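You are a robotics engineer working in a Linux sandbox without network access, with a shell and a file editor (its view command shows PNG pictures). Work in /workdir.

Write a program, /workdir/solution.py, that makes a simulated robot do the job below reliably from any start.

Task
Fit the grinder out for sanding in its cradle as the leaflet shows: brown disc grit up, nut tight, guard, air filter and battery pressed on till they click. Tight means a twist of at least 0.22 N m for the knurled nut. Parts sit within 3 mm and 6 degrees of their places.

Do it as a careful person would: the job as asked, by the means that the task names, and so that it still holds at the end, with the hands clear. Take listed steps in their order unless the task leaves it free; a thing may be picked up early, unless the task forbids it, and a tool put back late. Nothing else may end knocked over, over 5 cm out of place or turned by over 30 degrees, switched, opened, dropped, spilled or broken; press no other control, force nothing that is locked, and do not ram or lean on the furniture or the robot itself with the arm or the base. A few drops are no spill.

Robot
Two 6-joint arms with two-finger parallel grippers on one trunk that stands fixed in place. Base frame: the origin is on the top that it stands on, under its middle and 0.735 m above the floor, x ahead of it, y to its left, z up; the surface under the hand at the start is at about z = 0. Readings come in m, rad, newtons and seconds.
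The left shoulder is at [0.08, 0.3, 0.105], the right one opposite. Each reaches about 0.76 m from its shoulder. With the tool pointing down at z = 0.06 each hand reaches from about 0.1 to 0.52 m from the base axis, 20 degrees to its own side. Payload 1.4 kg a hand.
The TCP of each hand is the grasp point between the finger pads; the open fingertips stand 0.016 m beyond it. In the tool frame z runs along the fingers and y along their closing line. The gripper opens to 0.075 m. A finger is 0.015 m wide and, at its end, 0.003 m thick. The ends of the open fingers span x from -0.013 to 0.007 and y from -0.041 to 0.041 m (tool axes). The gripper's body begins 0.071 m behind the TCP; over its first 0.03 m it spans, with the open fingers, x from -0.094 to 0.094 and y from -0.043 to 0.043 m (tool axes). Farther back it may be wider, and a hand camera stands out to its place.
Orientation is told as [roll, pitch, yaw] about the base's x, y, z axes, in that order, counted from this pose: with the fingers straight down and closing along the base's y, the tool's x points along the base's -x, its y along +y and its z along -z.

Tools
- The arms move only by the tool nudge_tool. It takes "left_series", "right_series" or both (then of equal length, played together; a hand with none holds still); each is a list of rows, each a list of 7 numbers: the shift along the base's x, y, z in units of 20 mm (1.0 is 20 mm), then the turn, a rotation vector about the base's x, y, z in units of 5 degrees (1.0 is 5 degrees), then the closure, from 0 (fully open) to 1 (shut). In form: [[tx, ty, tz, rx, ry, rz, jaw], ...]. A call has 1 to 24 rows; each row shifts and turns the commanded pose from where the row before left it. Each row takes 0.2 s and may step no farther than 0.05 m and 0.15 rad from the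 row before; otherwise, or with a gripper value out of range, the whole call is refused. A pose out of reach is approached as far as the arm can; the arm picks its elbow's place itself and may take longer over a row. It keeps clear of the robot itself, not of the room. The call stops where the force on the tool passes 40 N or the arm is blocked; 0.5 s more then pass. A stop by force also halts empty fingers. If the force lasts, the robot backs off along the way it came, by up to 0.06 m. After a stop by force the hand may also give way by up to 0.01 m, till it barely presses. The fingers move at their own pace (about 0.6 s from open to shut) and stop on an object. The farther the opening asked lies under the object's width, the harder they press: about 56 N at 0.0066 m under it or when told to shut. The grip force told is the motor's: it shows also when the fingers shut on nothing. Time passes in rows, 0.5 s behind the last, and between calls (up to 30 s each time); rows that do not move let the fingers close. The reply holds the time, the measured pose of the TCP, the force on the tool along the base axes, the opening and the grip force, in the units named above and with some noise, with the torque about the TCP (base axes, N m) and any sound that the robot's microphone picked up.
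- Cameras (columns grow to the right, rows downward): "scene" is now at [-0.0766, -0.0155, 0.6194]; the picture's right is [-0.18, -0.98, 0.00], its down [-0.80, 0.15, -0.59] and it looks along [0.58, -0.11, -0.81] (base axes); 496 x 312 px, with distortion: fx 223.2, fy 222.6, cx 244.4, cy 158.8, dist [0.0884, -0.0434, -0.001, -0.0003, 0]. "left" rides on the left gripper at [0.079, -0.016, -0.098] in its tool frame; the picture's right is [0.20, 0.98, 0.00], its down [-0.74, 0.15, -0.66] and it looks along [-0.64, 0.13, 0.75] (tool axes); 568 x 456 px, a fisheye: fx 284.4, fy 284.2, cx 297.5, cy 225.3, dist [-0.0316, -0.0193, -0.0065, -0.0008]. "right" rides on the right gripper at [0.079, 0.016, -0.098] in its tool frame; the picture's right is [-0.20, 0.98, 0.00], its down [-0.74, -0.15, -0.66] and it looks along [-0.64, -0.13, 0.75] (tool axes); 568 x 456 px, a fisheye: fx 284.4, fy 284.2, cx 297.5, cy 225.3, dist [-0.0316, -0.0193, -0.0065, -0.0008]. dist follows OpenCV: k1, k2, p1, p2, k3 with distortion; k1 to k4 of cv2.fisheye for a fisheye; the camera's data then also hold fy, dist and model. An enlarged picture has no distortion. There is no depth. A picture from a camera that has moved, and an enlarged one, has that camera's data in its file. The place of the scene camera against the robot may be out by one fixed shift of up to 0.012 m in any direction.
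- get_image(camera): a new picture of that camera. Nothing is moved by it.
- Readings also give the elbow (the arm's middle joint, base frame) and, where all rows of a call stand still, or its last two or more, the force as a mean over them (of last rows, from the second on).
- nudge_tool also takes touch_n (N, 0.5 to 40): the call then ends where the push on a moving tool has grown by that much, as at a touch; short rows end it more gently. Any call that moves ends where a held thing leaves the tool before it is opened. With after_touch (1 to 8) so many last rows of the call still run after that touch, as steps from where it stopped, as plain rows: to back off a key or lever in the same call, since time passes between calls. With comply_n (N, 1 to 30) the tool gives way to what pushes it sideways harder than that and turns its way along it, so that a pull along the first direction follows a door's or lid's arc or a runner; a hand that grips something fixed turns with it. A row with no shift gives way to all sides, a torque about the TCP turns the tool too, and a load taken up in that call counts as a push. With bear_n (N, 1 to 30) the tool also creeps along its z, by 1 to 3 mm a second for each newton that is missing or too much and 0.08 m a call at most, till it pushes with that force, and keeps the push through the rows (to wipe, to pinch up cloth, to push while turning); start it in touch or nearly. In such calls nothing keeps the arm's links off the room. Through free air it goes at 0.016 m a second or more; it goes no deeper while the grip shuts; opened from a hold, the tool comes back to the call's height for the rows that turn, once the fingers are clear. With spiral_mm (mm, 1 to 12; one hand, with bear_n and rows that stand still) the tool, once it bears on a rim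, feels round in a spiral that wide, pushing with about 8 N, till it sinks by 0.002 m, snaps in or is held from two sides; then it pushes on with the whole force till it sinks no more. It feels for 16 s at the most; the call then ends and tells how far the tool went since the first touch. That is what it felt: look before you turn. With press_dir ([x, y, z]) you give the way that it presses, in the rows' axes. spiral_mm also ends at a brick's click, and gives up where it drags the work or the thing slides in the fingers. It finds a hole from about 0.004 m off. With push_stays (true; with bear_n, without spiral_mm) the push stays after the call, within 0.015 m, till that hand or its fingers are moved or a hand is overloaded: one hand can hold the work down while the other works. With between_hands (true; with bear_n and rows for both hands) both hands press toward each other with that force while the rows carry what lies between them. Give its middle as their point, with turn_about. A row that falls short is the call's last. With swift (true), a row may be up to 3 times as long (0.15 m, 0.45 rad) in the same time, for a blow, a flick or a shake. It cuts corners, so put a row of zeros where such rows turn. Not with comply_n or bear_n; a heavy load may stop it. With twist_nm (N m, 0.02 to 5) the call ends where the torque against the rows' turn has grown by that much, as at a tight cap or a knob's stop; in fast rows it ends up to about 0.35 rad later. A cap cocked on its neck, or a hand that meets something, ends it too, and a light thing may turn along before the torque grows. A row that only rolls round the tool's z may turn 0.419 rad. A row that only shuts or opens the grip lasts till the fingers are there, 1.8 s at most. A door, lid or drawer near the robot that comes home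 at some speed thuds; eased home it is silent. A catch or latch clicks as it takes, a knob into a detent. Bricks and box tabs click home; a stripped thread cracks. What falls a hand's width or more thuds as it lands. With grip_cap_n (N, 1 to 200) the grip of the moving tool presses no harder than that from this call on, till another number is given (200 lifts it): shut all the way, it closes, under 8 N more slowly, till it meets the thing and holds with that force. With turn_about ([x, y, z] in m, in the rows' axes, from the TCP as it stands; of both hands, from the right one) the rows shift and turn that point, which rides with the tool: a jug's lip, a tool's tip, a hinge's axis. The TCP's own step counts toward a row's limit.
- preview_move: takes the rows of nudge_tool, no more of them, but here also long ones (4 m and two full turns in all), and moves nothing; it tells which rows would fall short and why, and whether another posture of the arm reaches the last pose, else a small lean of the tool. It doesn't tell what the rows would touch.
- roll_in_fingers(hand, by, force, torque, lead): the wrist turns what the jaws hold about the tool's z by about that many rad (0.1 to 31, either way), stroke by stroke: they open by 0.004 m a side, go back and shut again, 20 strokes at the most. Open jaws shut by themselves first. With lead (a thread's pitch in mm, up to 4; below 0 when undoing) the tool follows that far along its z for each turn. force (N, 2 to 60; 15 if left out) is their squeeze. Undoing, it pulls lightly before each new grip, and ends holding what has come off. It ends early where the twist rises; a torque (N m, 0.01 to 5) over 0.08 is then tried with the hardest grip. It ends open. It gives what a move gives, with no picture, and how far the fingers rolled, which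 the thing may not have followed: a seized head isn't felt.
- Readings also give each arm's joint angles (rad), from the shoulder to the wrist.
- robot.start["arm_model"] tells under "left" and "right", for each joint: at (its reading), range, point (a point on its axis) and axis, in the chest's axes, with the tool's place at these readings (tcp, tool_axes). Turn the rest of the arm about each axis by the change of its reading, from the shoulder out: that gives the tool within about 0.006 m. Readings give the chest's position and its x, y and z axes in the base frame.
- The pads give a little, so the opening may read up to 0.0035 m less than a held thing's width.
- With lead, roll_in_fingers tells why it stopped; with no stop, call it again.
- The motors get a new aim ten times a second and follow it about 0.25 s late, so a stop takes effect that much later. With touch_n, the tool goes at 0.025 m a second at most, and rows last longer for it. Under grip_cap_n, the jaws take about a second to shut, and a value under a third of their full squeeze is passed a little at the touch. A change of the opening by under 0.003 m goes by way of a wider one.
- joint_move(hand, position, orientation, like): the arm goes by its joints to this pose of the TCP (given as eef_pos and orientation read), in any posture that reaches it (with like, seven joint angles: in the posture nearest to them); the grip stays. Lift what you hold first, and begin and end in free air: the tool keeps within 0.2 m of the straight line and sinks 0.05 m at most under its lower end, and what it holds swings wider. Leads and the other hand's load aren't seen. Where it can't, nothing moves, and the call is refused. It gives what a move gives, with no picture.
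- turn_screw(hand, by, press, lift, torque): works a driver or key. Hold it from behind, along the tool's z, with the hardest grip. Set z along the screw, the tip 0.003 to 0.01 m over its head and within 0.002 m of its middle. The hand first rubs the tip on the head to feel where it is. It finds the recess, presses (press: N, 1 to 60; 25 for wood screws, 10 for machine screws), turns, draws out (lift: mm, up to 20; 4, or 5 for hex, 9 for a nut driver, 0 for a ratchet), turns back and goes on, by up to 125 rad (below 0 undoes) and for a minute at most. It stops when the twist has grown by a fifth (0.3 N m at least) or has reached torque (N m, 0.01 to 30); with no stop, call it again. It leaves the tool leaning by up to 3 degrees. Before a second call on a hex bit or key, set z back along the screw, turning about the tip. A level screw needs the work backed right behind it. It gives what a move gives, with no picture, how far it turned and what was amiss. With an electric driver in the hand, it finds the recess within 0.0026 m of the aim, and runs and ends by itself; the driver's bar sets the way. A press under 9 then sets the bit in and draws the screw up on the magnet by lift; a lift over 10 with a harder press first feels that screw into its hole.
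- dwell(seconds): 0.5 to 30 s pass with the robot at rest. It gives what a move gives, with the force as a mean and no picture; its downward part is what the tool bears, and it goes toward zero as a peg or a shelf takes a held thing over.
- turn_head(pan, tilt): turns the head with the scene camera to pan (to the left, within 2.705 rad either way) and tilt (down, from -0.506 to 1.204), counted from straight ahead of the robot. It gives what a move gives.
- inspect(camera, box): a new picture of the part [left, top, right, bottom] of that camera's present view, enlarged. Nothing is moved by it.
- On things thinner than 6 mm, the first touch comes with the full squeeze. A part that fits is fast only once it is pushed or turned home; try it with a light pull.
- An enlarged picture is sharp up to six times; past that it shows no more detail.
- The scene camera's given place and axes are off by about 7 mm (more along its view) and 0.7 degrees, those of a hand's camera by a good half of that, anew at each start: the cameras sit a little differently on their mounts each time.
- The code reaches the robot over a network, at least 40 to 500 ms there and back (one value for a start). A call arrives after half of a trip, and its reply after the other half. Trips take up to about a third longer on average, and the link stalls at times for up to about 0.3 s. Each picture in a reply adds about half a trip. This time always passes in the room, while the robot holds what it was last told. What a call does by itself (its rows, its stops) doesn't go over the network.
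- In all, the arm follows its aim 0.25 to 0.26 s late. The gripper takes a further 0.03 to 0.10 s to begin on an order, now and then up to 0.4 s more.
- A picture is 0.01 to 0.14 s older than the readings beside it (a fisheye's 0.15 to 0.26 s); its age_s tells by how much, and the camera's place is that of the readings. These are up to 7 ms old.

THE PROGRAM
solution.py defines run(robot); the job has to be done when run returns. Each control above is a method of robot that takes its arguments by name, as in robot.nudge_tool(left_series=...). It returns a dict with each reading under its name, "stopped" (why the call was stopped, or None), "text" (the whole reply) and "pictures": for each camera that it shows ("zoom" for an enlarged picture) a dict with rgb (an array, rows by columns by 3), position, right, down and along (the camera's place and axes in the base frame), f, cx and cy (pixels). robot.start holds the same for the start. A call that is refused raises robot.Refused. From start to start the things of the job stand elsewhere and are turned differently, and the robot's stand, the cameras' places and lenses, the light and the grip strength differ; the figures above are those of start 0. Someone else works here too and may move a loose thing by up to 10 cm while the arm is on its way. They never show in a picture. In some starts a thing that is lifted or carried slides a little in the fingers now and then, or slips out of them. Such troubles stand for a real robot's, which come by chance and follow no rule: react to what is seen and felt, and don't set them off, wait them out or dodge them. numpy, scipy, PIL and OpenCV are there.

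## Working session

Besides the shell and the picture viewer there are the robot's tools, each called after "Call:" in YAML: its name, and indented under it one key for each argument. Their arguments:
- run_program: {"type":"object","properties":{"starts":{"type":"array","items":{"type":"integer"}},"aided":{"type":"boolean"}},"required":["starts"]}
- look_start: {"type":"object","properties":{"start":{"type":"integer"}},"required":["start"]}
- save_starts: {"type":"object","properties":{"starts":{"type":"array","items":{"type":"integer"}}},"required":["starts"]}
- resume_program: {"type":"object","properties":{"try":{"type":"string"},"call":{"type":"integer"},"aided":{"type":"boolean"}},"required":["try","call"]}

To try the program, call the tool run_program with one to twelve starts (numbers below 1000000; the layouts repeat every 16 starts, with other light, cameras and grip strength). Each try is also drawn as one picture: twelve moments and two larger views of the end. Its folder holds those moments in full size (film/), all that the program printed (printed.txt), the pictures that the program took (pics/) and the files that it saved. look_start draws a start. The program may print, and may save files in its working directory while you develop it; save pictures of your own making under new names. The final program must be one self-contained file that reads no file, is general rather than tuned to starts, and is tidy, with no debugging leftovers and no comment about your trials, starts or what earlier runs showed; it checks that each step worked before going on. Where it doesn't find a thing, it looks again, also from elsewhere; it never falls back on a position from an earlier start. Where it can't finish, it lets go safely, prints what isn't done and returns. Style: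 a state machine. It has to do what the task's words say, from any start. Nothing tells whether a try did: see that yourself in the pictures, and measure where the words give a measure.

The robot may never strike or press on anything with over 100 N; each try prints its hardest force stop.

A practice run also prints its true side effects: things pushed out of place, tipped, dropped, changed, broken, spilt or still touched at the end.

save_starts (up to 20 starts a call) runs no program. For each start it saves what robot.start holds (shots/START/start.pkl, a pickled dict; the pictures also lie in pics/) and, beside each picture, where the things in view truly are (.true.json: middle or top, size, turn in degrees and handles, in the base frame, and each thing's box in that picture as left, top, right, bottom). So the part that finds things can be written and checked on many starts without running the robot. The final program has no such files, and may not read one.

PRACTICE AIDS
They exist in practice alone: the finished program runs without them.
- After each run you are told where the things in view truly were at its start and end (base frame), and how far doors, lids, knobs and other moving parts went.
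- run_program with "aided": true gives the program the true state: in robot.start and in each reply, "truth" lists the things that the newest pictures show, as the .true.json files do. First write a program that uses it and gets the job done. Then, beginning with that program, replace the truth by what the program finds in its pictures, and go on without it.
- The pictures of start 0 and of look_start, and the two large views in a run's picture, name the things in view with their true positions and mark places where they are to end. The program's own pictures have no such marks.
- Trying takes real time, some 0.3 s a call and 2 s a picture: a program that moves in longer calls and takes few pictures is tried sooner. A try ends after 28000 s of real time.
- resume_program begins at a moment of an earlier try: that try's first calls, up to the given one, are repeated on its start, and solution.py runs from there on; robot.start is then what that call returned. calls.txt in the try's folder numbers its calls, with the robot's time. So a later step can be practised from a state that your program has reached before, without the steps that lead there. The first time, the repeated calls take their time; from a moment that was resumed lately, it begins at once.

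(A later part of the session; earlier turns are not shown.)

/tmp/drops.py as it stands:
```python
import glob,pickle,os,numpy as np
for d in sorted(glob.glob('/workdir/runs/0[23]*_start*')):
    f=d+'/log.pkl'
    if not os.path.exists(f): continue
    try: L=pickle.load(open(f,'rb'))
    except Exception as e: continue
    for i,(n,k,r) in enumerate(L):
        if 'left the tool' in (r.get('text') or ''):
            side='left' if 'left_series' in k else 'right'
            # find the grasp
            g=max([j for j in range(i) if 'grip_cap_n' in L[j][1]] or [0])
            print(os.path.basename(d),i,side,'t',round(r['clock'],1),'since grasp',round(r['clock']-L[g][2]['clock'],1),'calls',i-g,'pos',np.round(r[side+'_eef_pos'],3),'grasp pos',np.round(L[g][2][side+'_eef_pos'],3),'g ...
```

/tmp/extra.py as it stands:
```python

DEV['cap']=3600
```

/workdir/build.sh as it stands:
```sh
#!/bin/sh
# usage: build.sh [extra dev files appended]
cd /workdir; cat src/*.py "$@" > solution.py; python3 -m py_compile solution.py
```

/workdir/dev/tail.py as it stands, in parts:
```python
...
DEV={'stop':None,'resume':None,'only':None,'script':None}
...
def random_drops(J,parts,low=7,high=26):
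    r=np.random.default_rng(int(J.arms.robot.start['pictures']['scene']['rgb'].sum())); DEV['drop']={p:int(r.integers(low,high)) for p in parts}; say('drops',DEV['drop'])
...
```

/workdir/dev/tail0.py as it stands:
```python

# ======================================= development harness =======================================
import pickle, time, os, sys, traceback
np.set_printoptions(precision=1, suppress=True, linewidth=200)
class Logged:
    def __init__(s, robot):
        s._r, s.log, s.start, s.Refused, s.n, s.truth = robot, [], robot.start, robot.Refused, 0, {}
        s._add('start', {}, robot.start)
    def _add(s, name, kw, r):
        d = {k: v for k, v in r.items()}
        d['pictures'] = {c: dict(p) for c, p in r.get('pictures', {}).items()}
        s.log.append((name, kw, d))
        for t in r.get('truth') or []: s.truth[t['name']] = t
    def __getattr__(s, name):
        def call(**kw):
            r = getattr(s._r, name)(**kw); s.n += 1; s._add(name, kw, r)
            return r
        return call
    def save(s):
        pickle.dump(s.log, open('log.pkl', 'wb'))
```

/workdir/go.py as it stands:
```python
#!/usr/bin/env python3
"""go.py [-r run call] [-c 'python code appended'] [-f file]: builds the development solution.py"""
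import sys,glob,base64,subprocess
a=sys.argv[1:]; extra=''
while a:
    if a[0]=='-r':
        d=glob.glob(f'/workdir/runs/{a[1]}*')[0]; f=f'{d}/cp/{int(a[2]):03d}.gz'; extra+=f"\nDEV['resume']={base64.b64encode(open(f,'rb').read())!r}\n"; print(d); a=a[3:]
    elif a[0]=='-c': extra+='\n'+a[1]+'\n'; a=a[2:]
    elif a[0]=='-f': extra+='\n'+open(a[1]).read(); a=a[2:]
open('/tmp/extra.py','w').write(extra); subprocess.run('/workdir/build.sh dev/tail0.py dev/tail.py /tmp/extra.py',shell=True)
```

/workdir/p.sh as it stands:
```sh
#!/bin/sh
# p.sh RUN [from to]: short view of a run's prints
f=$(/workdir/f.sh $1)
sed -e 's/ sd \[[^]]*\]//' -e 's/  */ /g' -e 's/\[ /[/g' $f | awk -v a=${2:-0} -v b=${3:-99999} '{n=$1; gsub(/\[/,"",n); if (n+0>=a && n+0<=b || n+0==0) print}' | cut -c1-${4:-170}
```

```bash
cd /workdir && cat dev/drops.py | head -40; python3 dev/drops.py 042 2>&1 | tail -30; for d in runs/042_*; do echo "$(basename $d): $(grep -h 'Not done\|fitted out' $d/printed.txt | cut -c1-80)"; done
```

```text
import glob,re,sys,numpy as np
for d in sorted(glob.glob(f'/workdir/runs/{sys.argv[1]}_start*'),key=lambda d:int(d.split('start')[1])):
    L=open(d+'/dev.txt').read().split('\n'); cur=None; rows={}
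    for l in L:
        m=re.match(r"\[\s*(\d+)\s+(\d+)s\] (.*)",l)
        if not m: continue
        n,t,s=int(m[1]),int(m[2]),m[3]
        k=re.match(r"== (\w+) \['(\w+)'\]",s)
        if k:
            cur=k[2]; r=rows.setdefault(cur,dict(n0=n,st=[],sb=0,res='?',drop=None,fell=None)); r['n1']=n
            if k[1] in('hand_over','put_down','drag','set_aside','withdraw'): r['st'].append(k[1][0].upper())
            if r['drop'] and not r['fell'] and k[1]=='take_stock':
                q=re.search(r"TRUE \[([^\]]*)\] z(\S+) tilt (\S+)",s); r['fell']=f"({' '.join(q[1].replace('.','').split())}) t{q[3]}" if q else '-'
        if cur:
            if s.startswith('DROPPED'): r['drop']=n
            if s.startswith('SETBACK'): r['sb']+=1
            if 'verified' in s or (cur=='nut' and '== screw' in s): r['res']='ok'
            if s.startswith('GIVE UP'): r['res']='FAIL'
    print(d.split('_')[-1],int(d.split('start')[1])%16)
    for p,r in rows.items():
        if r['res']!='ok' or len(sys.argv)>2: print(f"   {p:8s}{r['res']:5s} {r['n0']}-{r['n1']} drop@{r['drop']} {r['fell']} sb{r['sb']} {''.join(r['st'])}")
start132 4
   disc    FAIL  225-452 drop@250 (495 249 1) t0 sb8 SHPSHPSHPSHPSHP
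   nut     FAIL  452-554 drop@466 (501 -27 7) t180 sb8 DDDDD
start133 5
   pad     FAIL  101-244 drop@116 (326 313 9) t0 sb8 SH
   disc    FAIL  244-396 drop@326 (479 -83 1) t180 sb8 SHP
start134 6
   disc    ?     248-333 drop@None None sb4 
start135 7
   disc    ?     283-361 drop@None None sb4 
start136 8
start137 9
   pad     ?     130-233 drop@142 (318 155 50) t111 sb5 
start138 10
   pad     FAIL  111-189 drop@125 (600 593 9) t0 sb8 
   disc    FAIL  189-334 drop@293 (538 435 1) t180 sb8 SHSH
start139 11
   disc    FAIL  204-370 drop@229 (402 331 34) t41 sb8 SHSHP
start140 12
start141 13
   pad     ?     103-228 drop@117 (400 150 45) t67 sb5 
start142 14
   pad     ?     114-244 drop@129 (373 -116 163) t60 sb5 
start144 0
   pad     ?     83-215 drop@97 (325 159 30) t39 sb5 
042_start132: The grinder is fitted out for sanding.
042_start133: The grinder is fitted out for sanding.
042_start134: 
042_start135: 
042_start136: The grinder is fitted out for sanding.
042_start137: 
042_start138: The grinder is fitted out for sanding.
042_start139: The grinder is fitted out for sanding.
042_start140: The grinder is fitted out for sanding.
042_start141: 
042_start142: 
042_start144: 
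```

```bash
cd /workdir && cat dev/tail.py | head -150; ls runs/044_start160
```

```text
TN={'guard':'black guard','flange':'steel flange','nut':'knurled nut','pad':'red backing pad','disc':'brown sanding disc','blue disc':'blue sanding disc','filter':'orange air filter','battery':'battery pack','grinder':'cordless grinder'}
DEV={'stop':None,'resume':None,'only':None,'script':None}
_J=[None,None]; _T0=time.time()
_LOG=open('dev.txt','w')
def say(*a): print(f"[{_J[1].n:3d} {time.time()-_T0:4.0f}s]",*a,flush=True,file=_LOG)
def _overlay(W,pic,name,q):
    if not hasattr(pic,'im'): pic.im=pic.rgb.copy(); pic.n=_J[1].n; pic.k=0
    T=W.relative(name,pic.camera+' camera')[0]
    u=pic.edges_of(W.shape(name),T,W.hider(W.eye(pic.camera),(name,),pic.camera))[0]
    for p in u: cv2.circle(pic.im,tuple(int(round(v*16)) for v in p),10,(0,255,0) if q>=FAIR_FIT else (255,0,255),-1,cv2.LINE_AA,4)
    pic.k+=1; cv2.putText(pic.im,f"{pic.n} {name} {q:.2f}",(3,13*pic.k),0,0.45,(255,255,0),1)
    os.makedirs('ov',exist_ok=True); cv2.imwrite(f"ov/{pic.n:03d}.jpg",pic.im[...,::-1])
def _wrap_fit(m):
    f0=getattr(World,m)
    def f(W,pic,name,*a,**k):
        if W is not _J[0].world: return f0(W,pic,name,*a,**k)
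        c=pic.camera+' camera'; before=W.relative(name,c)[0]; fit=f0(W,pic,name,*a,**k); d=to_twist(inverse(before)@W.relative(name,c)[0])
        say(f"    {m} {pic.camera} {name} q{fit.quality:.2f} n{fit.count} d",d[:3]*1000,d[3:]/DEG); _overlay(W,pic,name,fit.quality)
        return fit
    setattr(World,m,f)
for _m in('observe','track'): _wrap_fit(_m)
def status():
    J,R=_J; o=''
    if J.to_do and J.name in J.world.shapes and 'grinder' in J.world.shapes:
        T,H=J.world.relative(J.name,'grinder'); sd=np.sqrt(np.diag(H@J.world.covariance@H.T))
        if norm(J.off_seat()[:2])<0.03: o+=f" off {J.off_seat()*1000} sd {sd[:3]*1000} lean {lean_of(T)/DEG:.1f} yaw {yaw_of(T)/DEG:.1f}"
    if J.to_do:
        t=R.truth.get(TN[J.name])
        if t: o+=f" TRUE {np.array(t['centre'])*1000} z{t['foot_top_z'][0]*1000:.0f} tilt {t['tilt']} yaw {t['yaw']}"
    return o+f" gap {J.world.gap[J.side]*1000:.1f} F {np.array(J.arms.reply[J.side+'_force'])}"
def _wrap(cls,m,show):
    f0=getattr(cls,m)
    def f(s,*a,**k):
        r=f0(s,*a,**k); show(s,a,k,r); return r
    f.__name__=m
    setattr(cls,m,f)
_wrap(Job,'look_at_seat',lambda s,a,k,r: say('  seat',status()))
_wrap(Job,'verify',lambda s,a,k,r: say('  verified'))
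def _played(s,a,k,r):
    txt=[l for l in s.reply['text'].split('\n') if not l.startswith(('left_','right_','clock','chest','head','left joints','right joints','stops so far'))]
    if r or txt: say('  PLAY',r,txt)
_wrap(Arms,'play',_played)
def checkpoint(state):
    J,R=_J; W=J.world; os.makedirs('cp',exist_ok=True)
    takes={s:dict(vars(t),grip=vars(t.grip)) for s,t in J.takes.items()}
    d=dict(state=state,world={k:v for k,v in vars(W).items() if k!='shapes'},shapes=list(W.shapes),gr=(W.shapes['grinder'].samples,W.shapes['grinder'].solids) if 'grinder' in W.shapes else None,leaf=W.shapes['leaflet'].high[1]*2000 if 'leaflet' in W.shapes else 0,
      arms={k:v for k,v in vars(J.arms).items() if k not in('robot','world','reply')},unseen=J.eyes.unseen,lens={c:dict(rgb=np.zeros_like(p.rgb),f=p.focal[0],fy=p.focal[1],cx=p.centre[0],cy=p.centre[1],model=p.model,dist=p.dist) for c,p in J.eyes.lens.items()},
      job={k:v for k,v in vars(J).items() if k not in('world','arms','eyes','planner','chooser','takes','tried')},takes=takes,n=R.n,truth=R.truth)
    import gzip; pickle.dump(d,gzip.open(f'cp/{R.n:03d}.gz','wb'))
def restore(blob):
    import gzip,base64
    J,R=_J; d=pickle.loads(gzip.decompress(base64.b64decode(blob))); W=J.world; W.__dict__.update(d['world'])
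    W.shapes={n:KINDS[n].shape if n in KINDS else cradle_shape() if n=='cradle' else leaflet_shape(d['leaf']) if n=='leaflet' else stand_shape() for n in d['shapes'] if 'lump' not in n}
    if d.get('gr'): g=Shape(); g.samples,g.solids=d['gr']; g.patches=KINDS['grinder'].shape.patches; W.shapes['grinder']=g.finish()
    J.arms.__dict__.update(d['arms']); J.eyes.unseen=d['unseen']; J.eyes.lens={c:Picture(c,p) for c,p in d['lens'].items()}
    J.__dict__.update(d['job']); R.n=d['n']; R.truth=d['truth']
    J.takes={s:Take(**dict(t,grip=Grip(**t['grip']))) for s,t in d.get('takes',{J.side:d.get('take')}).items() if t}
    return d['state']
def run(robot):
    R=Logged(robot); 
    if DEV['resume']:
        class A0: start=dict(robot.start)
        if 'left_eef_pos' not in robot.start: R.start=dict({s+k:v for s in SIDES for k,v in(('_eef_pos',[.4,0,.1]),('_orientation',[0,0,0]),('_finger_gap',0.07),('_force',[0,0,0]),('_joint angles',[0,0.4,0,1.3,1.4,1.5,0]))},text='')
    J=Job(R); _J[:]=J,R
    if DEV['only']: J.to_do=list(DEV['only'])
    state=getattr(J,restore(DEV['resume'])) if DEV['resume'] else J.survey
    try:
        if DEV['script']: state=DEV['script'](J,state)
        while state:
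            checkpoint(state.__name__)
            say('==',state.__name__,J.to_do[:1],J.side,status() if J.to_do else '')
            if DEV['stop'] and DEV['stop'](J,state.__name__): break
            try: state=state()
            except Setback as e: say('SETBACK',e); state=J.recover(e)
    except Exception: say('Traceback',traceback.format_exc()); raise
    finally: R.save()
_wrap(Job,'is_on_seat',lambda s,a,k,r: say('  on_seat',a,r,status()))
_wrap(Job,'twist',lambda s,a,k,r: say(f"  twist {r:.2f} raw {s.arms.reply[s.side+'_wrist_torque'][2]:.2f} hand",(inverse(s.world.pose('grinder'))@s.world.pose(s.side)@inverse(s.take.grip.tool))[:3,3]*1000,status()))
_wrap(Job,'close_in',lambda s,a,k,r: say('  take',s.side,'direct' if s.take.direct else 'shift',f'{s.take.score:.2f} miss',(inverse(s.take.tool(s.world.pose(s.name)))@s.world.pose(s.side))[:3,3]*1000))
_wrap(Arms,'settle',lambda s,a,k,r: say('  settle miss',(s.world.pose(a[0])-a[1])[:3,3]*1000))
def _lost(J,s):
    if not J.to_do: return s!='finish'
    if J.setbacks>=DEV.get("setbacks",99): J.setbacks=MOST_SETBACKS
    J.nf=getattr(J,'nf',0)+1 if s=='take_stock' and J.name not in J.world.shapes else getattr(J,'nf',0) if s=='find' else 0
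    return J.nf>3 or time.time()-_T0>DEV.get('cap',3000)
DEV['stop']=_lost
def _gave(J):
    say('GIVE UP',J.name)
    if J.holder in SIDES or 'skip' not in DEV: return _g0(J)
    J.to_do.pop(0); J.tried=[]; J.shifts=J.setbacks=0; J.handled=False; return J.find if J.to_do else J.finish
_g0=Job.give_up; _gave.__name__='give_up'; Job.give_up=_gave
def _screw(J):
    if J.turns>DEV.get('turns',99): J.let_go(); J.to_do.pop(0); J.tried=[]; J.shifts=J.setbacks=0; J.handled=False; return J.find
    return _s0(J)
_s0=Job.screw; _screw.__name__='screw'; Job.screw=_screw
_wrap(Arms,'renew_aim',lambda s,a,k,r: 'joint_move'==_J[1].log[-1][0] and say('  renewed',_J[1].log[-1][1],s.reply['text'].split('\n')[-1],s.reply[a[0]+'_eef_pos'],s.reply[a[0]+'_orientation']))
_oa=World.observe_all
def _observe_all(W,pic,names):
    c=pic.camera+' camera'; before=W.eye(pic.camera); r=_oa(W,pic,names); d=to_twist(inverse(before)@W.eye(pic.camera))
    if W is _J[0].world:
        qs=[W.copy().fit(pic,n)[0] for n in names]; say(f"    about {pic.camera} {r}",' '.join(f"{n}:{q.quality:.2f}/{q.count}" for n,q in zip(names,qs)),'d',d[:3]*1000,d[3:]/DEG)
        for n,q in zip(names,qs): _overlay(W,pic,n,q.quality)
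    return r
World.observe_all=_observe_all
# forced drops: DEV['drop']={part: rows after the grasp}
_play1=Arms.play
def _play(s,side,aims,openings=None,**o):
    J=_J[0]; D=DEV.get('drop') or {}
    if J.to_do and J.name in D and J.holder==side and len(aims)>1 and 'fell' not in o:
        k=D[J.name]
        if k>=len(aims): D[J.name]-=len(aims)
        else:
            del D[J.name]; aims=list(aims)[:k+2]; wide=min(J.world.gap[side]+0.03,FULL_GAP)
            _play1(s,side,aims,[0.0]*(len(aims)-2)+[wide]*2); _play1(s,side,[s.aim[side]]*3,FULL_GAP); _play1(s,side,[s.aim[side]],0.0)
            say('DROPPED',J.name,J.world.pose(side)[:3,3]*1000); return 'the held thing left the tool'
    return _play1(s,side,aims,openings,**o)
Arms.play=_play
def random_drops(J,parts,low=7,high=26):
    r=np.random.default_rng(int(J.arms.robot.start['pictures']['scene']['rgb'].sum())); DEV['drop']={p:int(r.integers(low,high)) for p in parts}; say('drops',DEV['drop'])
_f0=Arms.follow
def _follow(s,side,points,pace=BRISK,*a,**k):
    try: return _f0(s,side,points,pace,*a,**k)
    finally:
        if np.isfinite(points).all():
            m=norm((s.world.pose(side)-tool_pose(side,np.array(points)[-1]))[:3,3])*1000
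            if m>10: say(f"  MISS {m:.0f} pace {pace} free {k.get('free',True)} held {s.world.held_by(side)} F {norm(s.reply[side+'_force']):.0f}")
Arms.follow=_follow
_wrap(Job,'is_threaded',lambda s,a,k,r: say('  threaded',r))
calls.txt
cp
dev.txt
film
film.png
log.pkl
ov
pics
printed.txt
solution.py
```

```bash
cd /workdir && grep -n -B12 -A8 "SETBACK the backing pad is not in the hand" runs/044_start160/dev.txt | cut -c1-220; grep -l "left the tool\|slipped\|leaves" runs/0[34]*/dev.txt | wc -l; for f in $(grep -L DROPPED runs/0[34]*/dev.txt); do grep -H -B30 "SETBACK.*not in the hand" $f | grep "== \|SETBACK.*not in" | tail -2 | cut -c1-90 | tr '\n' ' '; echo; done | grep .
```

```text
137-[ 95  414s] == find ['pad'] left  gap 50.7 F [ 2.  -1.9 -1.6]
138-[ 95  415s] == approach ['pad'] left  gap 50.7 F [ 2.  -1.9 -1.6]
139-[ 97  427s]     about left True grinder:0.63/646 cradle:0.70/369 pad:0.84/125 blue disc:0.85/39 disc:0.69/90 battery:0.72/157 nut:0.71/69 d [0.6 3.2 0.9] [-0.7 -1.2  0.1]
140-[ 97  427s]     track left pad q0.84 n125 d [ 0.1 -0.2 -0.1] [ 0. -0.  0.]
141-[ 97  427s] == close_in ['pad'] left  gap 39.7 F [2.1 2.6 1.5]
142-[ 99  435s]     track left pad q0.77 n122 d [-1.2 -0.2 -1.5] [ 0.1  0.3 -0.1]
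143-[100  438s]   settle miss [ 0.8 -2.  -0.4]
144-[101  441s]   settle miss [ 0.3  0.8 -0.3]
145-[102  446s]   take left direct 0.74 miss [0.5 0.8 1.6]
146-[102  446s] == grasp ['pad'] left  gap 39.7 F [0.9 2.6 1. ]
147-[105  458s] == lift ['pad'] left  gap 8.1 F [ 0.5  1.  -2. ]
148-[106  461s]   PLAY stopped in row 11 (left hand): the held thing left the tool; the commanded pose is now the measured one ['stopped in row 11 (left hand): the held thing left the tool; the commanded pose is now the 
149:[106  462s] SETBACK the backing pad is not in the hand
150-[106  462s] == take_stock ['pad'] left  gap 0.2 F [1.5 1.6 1.8]
151-[107  463s] == find ['pad'] left  gap 0.2 F [ 0.2 -0.3 -3.5]
152-[108  464s]   renewed {'hand': 'left', 'position': [0.28480000000000005, 0.18250000000000005, 0.18309999999999987], 'orientation': [-0.8969999999999999, -0.0259999999999998, 0.2280000000000001], 'like': [-0.078033216
153-[117  511s]     about left True grinder:0.62/580 cradle:0.72/456 blue disc:0.21/104 disc:0.77/104 battery:0.74/229 filter:0.76/98 nut:0.75/115 d [0.3 0.3 0.4] [-0.6  0.2  0.2]
154-[117  512s]     observe left pad q0.76 n257 d [-0.6 -0.7 -0.5] [-2.1 -1.2  0. ]
155-[117  513s] == approach ['pad'] left  gap 74.9 F [1.1 2.5 3.5]
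156-[117  515s] SETBACK the backing pad cannot be gripped where it lies
157-[117  515s] == take_stock ['pad'] left  gap 74.9 F [1.1 2.5 3.5]
22
runs/034_start12/dev.txt-[ 70  203s] == insert ['flange'] right  off [-0.5 -0.5 44.2] sd [ runs/034_start12/dev.txt:[ 76  220s] SETBACK the steel flange is not in the hand 
runs/035_start37/dev.txt-[100  341s] == lift ['pad'] left  TRUE [283. 236.  99.] z63 tilt  runs/035_start37/dev.txt:[101  344s] SETBACK the backing pad is not in the hand 
runs/035_start43/dev.txt-[112  416s] == lift ['flange'] right  TRUE [ 297. -197.    4.] z0 runs/035_start43/dev.txt:[113  419s] SETBACK the steel flange is not in the hand 
runs/037_start61/dev.txt-[581 2053s] == lift ['battery'] right  TRUE [ 385. -397.   50.] z runs/037_start61/dev.txt:[582 2055s] SETBACK the battery is not in the hand 
runs/038_start87/dev.txt-[384 1369s] == lift ['battery'] right  TRUE [ 393. -411.   50.] z runs/038_start87/dev.txt:[385 1372s] SETBACK the battery is not in the hand 
runs/043_start146/dev.txt-[207  794s] == lift ['nut'] right  gap 38.3 F [ 0.  -1.9  4. ] runs/043_start146/dev.txt:[208  797s] SETBACK the knurled nut is not in the hand 
runs/044_start158/dev.txt-[427 1676s] == lift ['battery'] right  gap 43.8 F [-2.5  0.   3. runs/044_start158/dev.txt:[428 1679s] SETBACK the battery is not in the hand 
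runs/044_start160/dev.txt-[105  458s] == lift ['pad'] left  gap 8.1 F [ 0.5  1.  -2. ] runs/044_start160/dev.txt:[106  462s] SETBACK the backing pad is not in the hand 
```

```bash
cd /workdir && ./go.py -c "DEV['skip']=1; DEV['setbacks']=7; DEV['cap']=2400; DEV['only']=['guard','flange','pad','disc']; DEV['script']=lambda J,s:(random_drops(J,['pad','disc'],5,12),s)[1]"
```

```text
(no output)
```

Call:
run_program:
  starts: [167,168,169,170,171,172,173,174,175,176,177,178]

```text
start 167: the program ran to its end; ended at 860 s after 361 calls; force stops 0; side effects: none; picture: runs/045_start167/film.png
truly, at the start (base frame, m): steel flange middle [0.346, 0.186, 0.004], turned -5.0 degrees; red backing pad middle [0.28, 0.24, 0.069], turned -90.0 degrees; brown sanding disc middle [0.42, 0.24, 0.061], turned -90.0 degrees; black guard middle [0.256, -0.306, 0.027], turned 89.0 degrees; knurled nut middle [0.492, -0.063, 0.007], turned 174.0 degrees; orange air filter middle [0.261, -0.116, 0.022], turned -46.0 degrees; battery pack middle [0.393, -0.411, 0.05], turned 170.0 degrees; blue sanding disc middle [0.36, 0.37, 0.061], turned -90.0 degrees; cordless grinder middle [0.411, -0.006, 0.096], turned -90.0 degrees; torch middle [0.67, 0.44, 0.022], turned -102.0 degrees; lid middle [0.67, -0.47, 0.153], turned -80.0 degrees; penetrating oil can middle [0.67, -0.47, 0.081], turned -80.0 degrees; leaflet middle [0.647, -0.002, 0.133], turned -90.0 degrees
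truly, at the end (base frame, m): steel flange middle [0.36, 0.09, 0.13], turned 38.0 degrees; red backing pad middle [0.36, 0.091, 0.143], turned -49.0 degrees; brown sanding disc middle [0.47, 0.172, 0.001], turned -105.0 degrees; black guard middle [0.36, 0.079, 0.132], turned -90.0 degrees; knurled nut middle [0.492, -0.063, 0.007], turned 174.0 degrees; orange air filter middle [0.261, -0.116, 0.022], turned -46.0 degrees; battery pack middle [0.393, -0.411, 0.05], turned 170.0 degrees; blue sanding disc middle [0.36, 0.37, 0.061], turned -90.0 degrees; lid middle [0.67, -0.47, 0.153], turned -80.0 degrees; penetrating oil can middle [0.67, -0.47, 0.081], turned -80.0 degrees
Setback: the steel flange has less room than it seemed.
Setback: the steel flange cannot be gripped where it lies.
Setback: the steel flange has less room than it seemed.
Setback: the backing pad is not in the hand.
Setback: the brown disc is not in the hand.
Setback: the brown disc is not in the hand.
Setback: the brown disc is no longer where it was.
Setback: the brown disc is not in the hand.
Setback: the fingers missed the brown disc.
Setback: the fingers missed the brown disc.
Setback: the fingers missed the brown disc.
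Setback: the fingers missed the brown disc.
The grinder is fitted out for sanding.

start 168: the program ran to its end; ended at 577 s after 244 calls; force stops 0; side effects: none; picture: runs/045_start168/film.png
truly, at the start (base frame, m): steel flange middle [0.245, 0.145, 0.004], turned -68.0 degrees; red backing pad middle [0.28, 0.24, 0.069], turned -90.0 degrees; brown sanding disc middle [0.42, 0.24, 0.061], turned -90.0 degrees; black guard middle [0.256, -0.237, 0.027], turned -147.0 degrees; knurled nut middle [0.486, 0.088, 0.007], turned 169.0 degrees; orange air filter middle [0.385, -0.252, 0.022], turned 146.0 degrees; battery pack middle [0.515, -0.236, 0.05], turned 176.0 degrees; blue sanding disc middle [0.36, 0.37, 0.061], turned -90.0 degrees; cordless grinder middle [0.411, -0.006, 0.096], turned -90.0 degrees; torch middle [0.67, 0.44, 0.022], turned -102.0 degrees; lid middle [0.67, -0.47, 0.153], turned -80.0 degrees; penetrating oil can middle [0.67, -0.47, 0.081], turned -80.0 degrees; leaflet middle [0.661, -0.019, 0.133], turned -89.0 degrees
truly, at the end (base frame, m): red backing pad middle [0.36, 0.091, 0.143], turned -79.0 degrees; brown sanding disc middle [0.359, 0.09, 0.153], turned -129.0 degrees; black guard middle [0.36, 0.079, 0.132], turned -90.0 degrees; knurled nut middle [0.486, 0.088, 0.007], turned 169.0 degrees; orange air filter middle [0.385, -0.252, 0.022], turned 146.0 degrees; battery pack middle [0.515, -0.236, 0.05], turned 176.0 degrees; blue sanding disc middle [0.36, 0.37, 0.061], turned -90.0 degrees; lid middle [0.67, -0.47, 0.153], turned -80.0 degrees; penetrating oil can middle [0.67, -0.47, 0.081], turned -80.0 degrees
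Setback: the backing pad is not in the hand.
Setback: the brown disc is not in the hand.
Setback: the arm was stopped on its way.
The grinder is fitted out for sanding.

start 169: the program ran to its end; ended at 722 s after 261 calls; force stops 0; side effects: none; picture: runs/045_start169/film.png
truly, at the start (base frame, m): steel flange middle [0.44, 0.08, 0.004], turned 91.0 degrees; red backing pad middle [0.28, 0.24, 0.069], turned -90.0 degrees; brown sanding disc middle [0.42, 0.24, 0.061], turned -90.0 degrees; black guard middle [0.198, -0.321, 0.027], turned -17.0 degrees; knurled nut middle [0.433, -0.199, 0.007], turned -1.0 degrees; orange air filter middle [0.325, -0.329, 0.022], turned 101.0 degrees; battery pack middle [0.259, -0.05, 0.05], turned 61.0 degrees; blue sanding disc middle [0.36, 0.37, 0.061], turned -90.0 degrees; cordless grinder middle [0.411, -0.006, 0.096], turned -90.0 degrees; torch middle [0.67, 0.44, 0.022], turned -102.0 degrees; lid middle [0.67, -0.47, 0.153], turned -80.0 degrees; penetrating oil can middle [0.67, -0.47, 0.081], turned -80.0 degrees; leaflet middle [0.646, -0.03, 0.133], turned -93.0 degrees
truly, at the end (base frame, m): steel flange middle [0.36, 0.09, 0.13], turned 58.0 degrees; red backing pad middle [0.294, 0.216, 0.047], turned -125.0 degrees; brown sanding disc middle [0.42, 0.24, 0.061], turned -90.0 degrees; black guard middle [0.36, 0.079, 0.132], turned -89.0 degrees; knurled nut middle [0.433, -0.199, 0.007], turned -1.0 degrees; orange air filter middle [0.325, -0.329, 0.022], turned 101.0 degrees; battery pack middle [0.259, -0.05, 0.05], turned 61.0 degrees; blue sanding disc middle [0.36, 0.37, 0.061], turned -90.0 degrees
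Setback: the steel flange is no longer where it was.
Setback: the flange was not found.
Setback: the arm was stopped on its way.
Setback: the pad was not found.
Setback: the pad was not found.
Setback: the pad was not found.
Setback: the pad was not found.

start 170: the program ran to its end; ended at 711 s after 245 calls; force stops 0; side effects: none; picture: runs/045_start170/film.png
truly, at the start (base frame, m): steel flange middle [0.16, 0.165, 0.004], turned -163.0 degrees; red backing pad middle [0.28, 0.34, 0.069], turned -90.0 degrees; brown sanding disc middle [0.42, 0.34, 0.061], turned -90.0 degrees; black guard middle [0.084, -0.142, 0.027], turned -138.0 degrees; knurled nut middle [0.453, 0.198, 0.007], turned 120.0 degrees; orange air filter middle [0.262, -0.087, 0.022], turned -127.0 degrees; battery pack middle [0.43, -0.123, 0.05], turned 140.0 degrees; blue sanding disc middle [0.36, 0.47, 0.061], turned -90.0 degrees; cordless grinder middle [0.411, 0.094, 0.096], turned -90.0 degrees; lid middle [0.67, -0.37, 0.153], turned -80.0 degrees; penetrating oil can middle [0.67, -0.37, 0.081], turned -80.0 degrees; torch middle [0.67, 0.54, 0.022], turned -102.0 degrees; leaflet middle [0.643, 0.0, 0.133], turned -89.0 degrees
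truly, at the end (base frame, m): steel flange middle [0.36, 0.191, 0.13], turned -166.0 degrees; red backing pad middle [0.345, 0.336, 0.013], turned -150.0 degrees; brown sanding disc middle [0.339, 0.309, 0.02], turned -41.0 degrees; black guard middle [0.36, 0.179, 0.132], turned -90.0 degrees; knurled nut middle [0.453, 0.198, 0.007], turned 120.0 degrees; orange air filter middle [0.262, -0.087, 0.022], turned -127.0 degrees; battery pack middle [0.43, -0.123, 0.05], turned 140.0 degrees; leaflet middle [0.643, 0.0, 0.133], turned -89.0 degrees; lid middle [0.67, -0.37, 0.153], turned -80.0 degrees; cordless grinder middle [0.411, 0.094, 0.096], turned -90.0 degrees; penetrating oil can middle [0.67, -0.37, 0.081], turned -80.0 degrees; blue sanding disc middle [0.36, 0.47, 0.061], turned -90.0 degrees
Setback: the fingers missed the steel flange.
Setback: the backing pad is not in the hand.
Setback: the pad was not found.
Setback: the pad was not found.
Setback: the pad was not found.
Setback: the pad was not found.

start 171: the program ran to its end; ended at 924 s after 303 calls; force stops 0; side effects: none; picture: runs/045_start171/film.png
truly, at the start (base frame, m): steel flange middle [0.296, -0.198, 0.004], turned 159.0 degrees; red backing pad middle [0.28, 0.29, 0.069], turned -90.0 degrees; brown sanding disc middle [0.42, 0.29, 0.061], turned -90.0 degrees; black guard middle [0.213, -0.313, 0.027], turned 72.0 degrees; knurled nut middle [0.21, 0.049, 0.007], turned -42.0 degrees; orange air filter middle [0.217, -0.164, 0.022], turned -76.0 degrees; battery pack middle [0.476, -0.143, 0.05], turned -49.0 degrees; blue sanding disc middle [0.36, 0.42, 0.061], turned -90.0 degrees; cordless grinder middle [0.411, 0.044, 0.096], turned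 -90.0 degrees; lid middle [0.67, -0.42, 0.153], turned -80.0 degrees; penetrating oil can middle [0.67, -0.42, 0.081], turned -80.0 degrees; torch middle [0.67, 0.49, 0.022], turned -102.0 degrees; leaflet middle [0.635, 0.014, 0.133], turned -92.0 degrees
truly, at the end (base frame, m): red backing pad middle [0.36, 0.14, 0.143], turned -173.0 degrees; brown sanding disc middle [0.32, -0.256, 0.001], turned -71.0 degrees; black guard middle [0.36, 0.129, 0.132], turned -89.0 degrees; knurled nut middle [0.21, 0.049, 0.007], turned -42.0 degrees; orange air filter middle [0.217, -0.164, 0.022], turned -76.0 degrees; battery pack middle [0.476, -0.143, 0.05], turned -49.0 degrees; blue sanding disc middle [0.36, 0.42, 0.061], turned -90.0 degrees; lid middle [0.67, -0.42, 0.153], turned -80.0 degrees; penetrating oil can middle [0.67, -0.42, 0.081], turned -80.0 degrees
Setback: the backing pad is not in the hand.
Setback: the brown disc is no longer where it was.
Setback: the brown disc is not in the hand.
Setback: the brown disc is no longer where it was.
Setback: there is no room to put the brown disc down.
Setback: there is no room to put the brown disc down.
Setback: there is no room to put the brown disc down.
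Setback: the brown disc cannot be gripped where it lies.
Setback: the brown disc cannot be gripped where it lies.
The grinder is fitted out for sanding.

start 172: the program ran to its end; ended at 732 s after 263 calls; force stops 0; side effects: none; picture: runs/045_start172/film.png
truly, at the start (base frame, m): steel flange middle [0.097, 0.07, 0.004], turned -26.0 degrees; red backing pad middle [0.28, 0.24, 0.069], turned -90.0 degrees; brown sanding disc middle [0.42, 0.24, 0.061], turned -90.0 degrees; black guard middle [0.28, -0.272, 0.027], turned 137.0 degrees; knurled nut middle [0.272, -0.019, 0.007], turned 124.0 degrees; orange air filter middle [0.417, -0.274, 0.022], turned -17.0 degrees; battery pack middle [0.503, -0.194, 0.05], turned -141.0 degrees; blue sanding disc middle [0.36, 0.37, 0.061], turned -90.0 degrees; cordless grinder middle [0.411, -0.006, 0.096], turned -90.0 degrees; torch middle [0.67, 0.44, 0.022], turned -102.0 degrees; lid middle [0.67, -0.47, 0.153], turned -80.0 degrees; penetrating oil can middle [0.67, -0.47, 0.081], turned -80.0 degrees; leaflet middle [0.658, -0.048, 0.133], turned -89.0 degrees
truly, at the end (base frame, m): red backing pad middle [0.36, 0.09, 0.143], turned -47.0 degrees; brown sanding disc middle [0.42, 0.239, 0.061], turned -81.0 degrees; black guard middle [0.36, 0.079, 0.132], turned -91.0 degrees; knurled nut middle [0.272, -0.019, 0.007], turned 124.0 degrees; orange air filter middle [0.417, -0.274, 0.022], turned -17.0 degrees; battery pack middle [0.503, -0.194, 0.05], turned -141.0 degrees; cordless grinder middle [0.411, -0.006, 0.096], turned -90.0 degrees; blue sanding disc middle [0.36, 0.37, 0.061], turned -90.0 degrees; lid middle [0.67, -0.47, 0.153], turned -80.0 degrees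; leaflet middle [0.658, -0.048, 0.133], turned -89.0 degrees
Setback: the backing pad is not in the hand.
Setback: the brown disc is not in the hand.
Setback: the disc was not found.
Setback: the disc was not found.
Setback: the disc was not found.
Setback: the disc was not found.

start 173: the program ran to its end; ended at 593 s after 268 calls; force stops 0; side effects: none; picture: runs/045_start173/film.png
truly, at the start (base frame, m): steel flange middle [0.173, 0.08, 0.004], turned -133.0 degrees; red backing pad middle [0.28, 0.24, 0.069], turned -90.0 degrees; brown sanding disc middle [0.42, 0.24, 0.061], turned -90.0 degrees; black guard middle [0.134, -0.172, 0.027], turned -97.0 degrees; knurled nut middle [0.356, -0.3, 0.007], turned 121.0 degrees; orange air filter middle [0.457, -0.182, 0.022], turned 104.0 degrees; battery pack middle [0.234, -0.042, 0.05], turned 46.0 degrees; blue sanding disc middle [0.36, 0.37, 0.061], turned -90.0 degrees; cordless grinder middle [0.411, -0.006, 0.096], turned -90.0 degrees; torch middle [0.67, 0.44, 0.022], turned -102.0 degrees; lid middle [0.67, -0.47, 0.153], turned -80.0 degrees; penetrating oil can middle [0.67, -0.47, 0.081], turned -80.0 degrees; leaflet middle [0.646, 0.069, 0.133], turned -85.0 degrees
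truly, at the end (base frame, m): red backing pad middle [0.36, 0.089, 0.143], turned -86.0 degrees; brown sanding disc middle [0.359, 0.09, 0.153], turned 143.0 degrees; black guard middle [0.36, 0.078, 0.132], turned -90.0 degrees; knurled nut middle [0.356, -0.3, 0.007], turned 121.0 degrees; orange air filter middle [0.457, -0.182, 0.022], turned 104.0 degrees; battery pack middle [0.234, -0.042, 0.05], turned 46.0 degrees; blue sanding disc middle [0.36, 0.37, 0.061], turned -90.0 degrees; lid middle [0.67, -0.47, 0.153], turned -80.0 degrees; penetrating oil can middle [0.67, -0.47, 0.081], turned -80.0 degrees
Setback: the backing pad is not in the hand.
Setback: the brown disc does not go on.
Setback: the brown disc is not in the hand.
The grinder is fitted out for sanding.

start 174: the program ran to its end; ended at 622 s after 239 calls; force stops 0; side effects: none; picture: runs/045_start174/film.png
truly, at the start (base frame, m): steel flange middle [0.327, 0.106, 0.004], turned 154.0 degrees; red backing pad middle [0.28, 0.04, 0.069], turned -90.0 degrees; brown sanding disc middle [0.42, 0.04, 0.061], turned -90.0 degrees; black guard middle [0.12, -0.499, 0.027], turned -108.0 degrees; knurled nut middle [0.308, -0.49, 0.007], turned -45.0 degrees; orange air filter middle [0.172, -0.166, 0.022], turned -70.0 degrees; battery pack middle [0.491, -0.495, 0.05], turned 96.0 degrees; blue sanding disc middle [0.36, 0.17, 0.061], turned -90.0 degrees; torch middle [0.67, 0.24, 0.022], turned -102.0 degrees
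truly, at the end (base frame, m): steel flange middle [0.36, -0.109, 0.13], turned 176.0 degrees; red backing pad middle [0.361, -0.11, 0.143], turned -85.0 degrees; brown sanding disc middle [0.36, -0.109, 0.153], turned -128.0 degrees; black guard middle [0.36, -0.121, 0.132], turned -90.0 degrees; knurled nut middle [0.308, -0.49, 0.007], turned -45.0 degrees; orange air filter middle [0.172, -0.166, 0.022], turned -70.0 degrees; battery pack middle [0.491, -0.495, 0.05], turned 96.0 degrees; cordless grinder middle [0.411, -0.206, 0.096], turned -90.0 degrees; blue sanding disc middle [0.36, 0.17, 0.061], turned -90.0 degrees; lid middle [0.67, -0.67, 0.153], turned -80.0 degrees
Setback: the steel flange is no longer where it was.
Setback: the backing pad is not in the hand.
Setback: the arm was stopped on its way.
The grinder is fitted out for sanding.

start 175: the program ran to its end; ended at 468 s after 212 calls; force stops 0; side effects: none; picture: runs/045_start175/film.png
truly, at the start (base frame, m): steel flange middle [0.202, -0.085, 0.004], turned -5.0 degrees; red backing pad middle [0.28, 0.04, 0.069], turned -90.0 degrees; brown sanding disc middle [0.42, 0.04, 0.061], turned -90.0 degrees; black guard middle [0.154, -0.553, 0.027], turned -124.0 degrees; knurled nut middle [0.315, -0.44, 0.007], turned 158.0 degrees; orange air filter middle [0.173, -0.379, 0.022], turned 148.0 degrees; battery pack middle [0.434, -0.576, 0.05], turned -59.0 degrees; blue sanding disc middle [0.36, 0.17, 0.061], turned -90.0 degrees; torch middle [0.67, 0.24, 0.022], turned -102.0 degrees
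truly, at the end (base frame, m): steel flange middle [0.361, -0.117, 0.13], turned 8.0 degrees; red backing pad middle [0.36, -0.116, 0.143], turned 1.0 degrees; brown sanding disc middle [0.36, -0.116, 0.153], turned -85.0 degrees; black guard middle [0.361, -0.128, 0.132], turned -90.0 degrees; knurled nut middle [0.315, -0.44, 0.007], turned 158.0 degrees; orange air filter middle [0.173, -0.379, 0.022], turned 148.0 degrees; battery pack middle [0.434, -0.576, 0.05], turned -59.0 degrees; cordless grinder middle [0.411, -0.213, 0.096], turned -90.0 degrees; blue sanding disc middle [0.36, 0.17, 0.061], turned -90.0 degrees
Setback: the backing pad is not in the hand.
Setback: the arm was stopped on its way.
The grinder is fitted out for sanding.

start 176: the program ran to its end; ended at 690 s after 269 calls; force stops 0; side effects: none; picture: runs/045_start176/film.png
truly, at the start (base frame, m): steel flange middle [0.204, 0.011, 0.004], turned 80.0 degrees; red backing pad middle [0.28, 0.14, 0.069], turned -90.0 degrees; brown sanding disc middle [0.42, 0.14, 0.061], turned -90.0 degrees; black guard middle [0.282, -0.467, 0.027], turned 73.0 degrees; knurled nut middle [0.416, 0.071, 0.007], turned -121.0 degrees; orange air filter middle [0.123, -0.175, 0.022], turned 45.0 degrees; battery pack middle [0.272, -0.17, 0.05], turned -176.0 degrees; blue sanding disc middle [0.36, 0.27, 0.061], turned -90.0 degrees; cordless grinder middle [0.411, -0.106, 0.096], turned -90.0 degrees; torch middle [0.67, 0.34, 0.022], turned -102.0 degrees; leaflet middle [0.66, -0.058, 0.133], turned -89.0 degrees; lid middle [0.67, -0.57, 0.153], turned -80.0 degrees; penetrating oil can middle [0.67, -0.57, 0.081], turned -80.0 degrees
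truly, at the end (base frame, m): red backing pad middle [0.36, -0.01, 0.143], turned -129.0 degrees; brown sanding disc middle [0.359, -0.011, 0.153], turned -142.0 degrees; black guard middle [0.36, -0.021, 0.132], turned -90.0 degrees; knurled nut middle [0.416, 0.071, 0.007], turned -121.0 degrees; orange air filter middle [0.123, -0.175, 0.022], turned 45.0 degrees; battery pack middle [0.272, -0.17, 0.05], turned -176.0 degrees; blue sanding disc middle [0.36, 0.27, 0.061], turned -90.0 degrees; lid middle [0.67, -0.57, 0.153], turned -80.0 degrees
Setback: the guard is no longer where it was.
Setback: the backing pad is not in the hand.
Setback: the pad was not found.
Setback: the brown disc is not in the hand.
The grinder is fitted out for sanding.

start 177: the program ran to its end; ended at 592 s after 252 calls; force stops 0; side effects: none; picture: runs/045_start177/film.png
truly, at the start (base frame, m): steel flange middle [0.276, 0.173, 0.004], turned 78.0 degrees; red backing pad middle [0.28, 0.24, 0.069], turned -90.0 degrees; brown sanding disc middle [0.42, 0.24, 0.061], turned -90.0 degrees; black guard middle [0.193, -0.317, 0.027], turned -173.0 degrees; knurled nut middle [0.316, -0.274, 0.007], turned 83.0 degrees; orange air filter middle [0.197, -0.071, 0.022], turned 14.0 degrees; battery pack middle [0.512, -0.333, 0.05], turned 126.0 degrees; blue sanding disc middle [0.36, 0.37, 0.061], turned -90.0 degrees; cordless grinder middle [0.411, -0.006, 0.096], turned -90.0 degrees; torch middle [0.67, 0.44, 0.022], turned -102.0 degrees; leaflet middle [0.631, 0.068, 0.133], turned -94.0 degrees; lid middle [0.67, -0.47, 0.153], turned -80.0 degrees; penetrating oil can middle [0.67, -0.47, 0.081], turned -80.0 degrees
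truly, at the end (base frame, m): red backing pad middle [0.36, 0.09, 0.143], turned -147.0 degrees; brown sanding disc middle [0.359, 0.089, 0.153], turned 161.0 degrees; black guard middle [0.36, 0.079, 0.132], turned -90.0 degrees; knurled nut middle [0.316, -0.274, 0.007], turned 83.0 degrees; orange air filter middle [0.197, -0.071, 0.022], turned 14.0 degrees; battery pack middle [0.512, -0.333, 0.05], turned 126.0 degrees; blue sanding disc middle [0.36, 0.37, 0.061], turned -90.0 degrees; lid middle [0.67, -0.47, 0.153], turned -80.0 degrees; penetrating oil can middle [0.67, -0.47, 0.081], turned -80.0 degrees
Setback: the arm was stopped on its way.
Setback: the brown disc is not in the hand.
Setback: the brown disc is not in the hand.
The grinder is fitted out for sanding.

start 178: the program ran to its end; ended at 899 s after 361 calls; force stops 0; side effects: none; picture: runs/045_start178/film.png
truly, at the start (base frame, m): steel flange middle [0.266, -0.083, 0.004], turned -161.0 degrees; red backing pad middle [0.28, 0.24, 0.069], turned -90.0 degrees; brown sanding disc middle [0.42, 0.24, 0.061], turned -90.0 degrees; black guard middle [0.259, -0.251, 0.027], turned -76.0 degrees; knurled nut middle [0.465, 0.019, 0.007], turned 35.0 degrees; orange air filter middle [0.257, 0.081, 0.022], turned 110.0 degrees; battery pack middle [0.512, -0.233, 0.05], turned 68.0 degrees; blue sanding disc middle [0.36, 0.37, 0.061], turned -90.0 degrees; cordless grinder middle [0.411, -0.006, 0.096], turned -90.0 degrees; torch middle [0.67, 0.44, 0.022], turned -102.0 degrees; lid middle [0.67, -0.47, 0.153], turned -80.0 degrees; penetrating oil can middle [0.67, -0.47, 0.081], turned -80.0 degrees; leaflet middle [0.636, 0.059, 0.133], turned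 -85.0 degrees
truly, at the end (base frame, m): steel flange middle [0.36, 0.09, 0.13], turned 172.0 degrees; red backing pad middle [0.36, 0.09, 0.143], turned -115.0 degrees; brown sanding disc middle [0.442, 0.257, 0.042], turned -69.0 degrees; black guard middle [0.36, 0.079, 0.132], turned -90.0 degrees; knurled nut middle [0.465, 0.019, 0.007], turned 35.0 degrees; orange air filter middle [0.257, 0.081, 0.022], turned 110.0 degrees; battery pack middle [0.512, -0.233, 0.05], turned 68.0 degrees; blue sanding disc middle [0.36, 0.37, 0.061], turned -90.0 degrees; torch middle [0.67, 0.44, 0.022], turned -102.0 degrees; lid middle [0.67, -0.47, 0.153], turned -80.0 degrees; penetrating oil can middle [0.67, -0.47, 0.081], turned -80.0 degrees
Setback: the arm was stopped on its way.
Setback: the backing pad is no longer where it was.
Setback: the pad was not found.
Setback: the pad was not found.
Setback: the brown disc is not in the hand.
Setback: the disc was not found.
Setback: the disc was not found.
Setback: the brown disc is no longer where it was.
Setback: the disc was not found.
Setback: the disc was not found.
Setback: the disc was not found.
```

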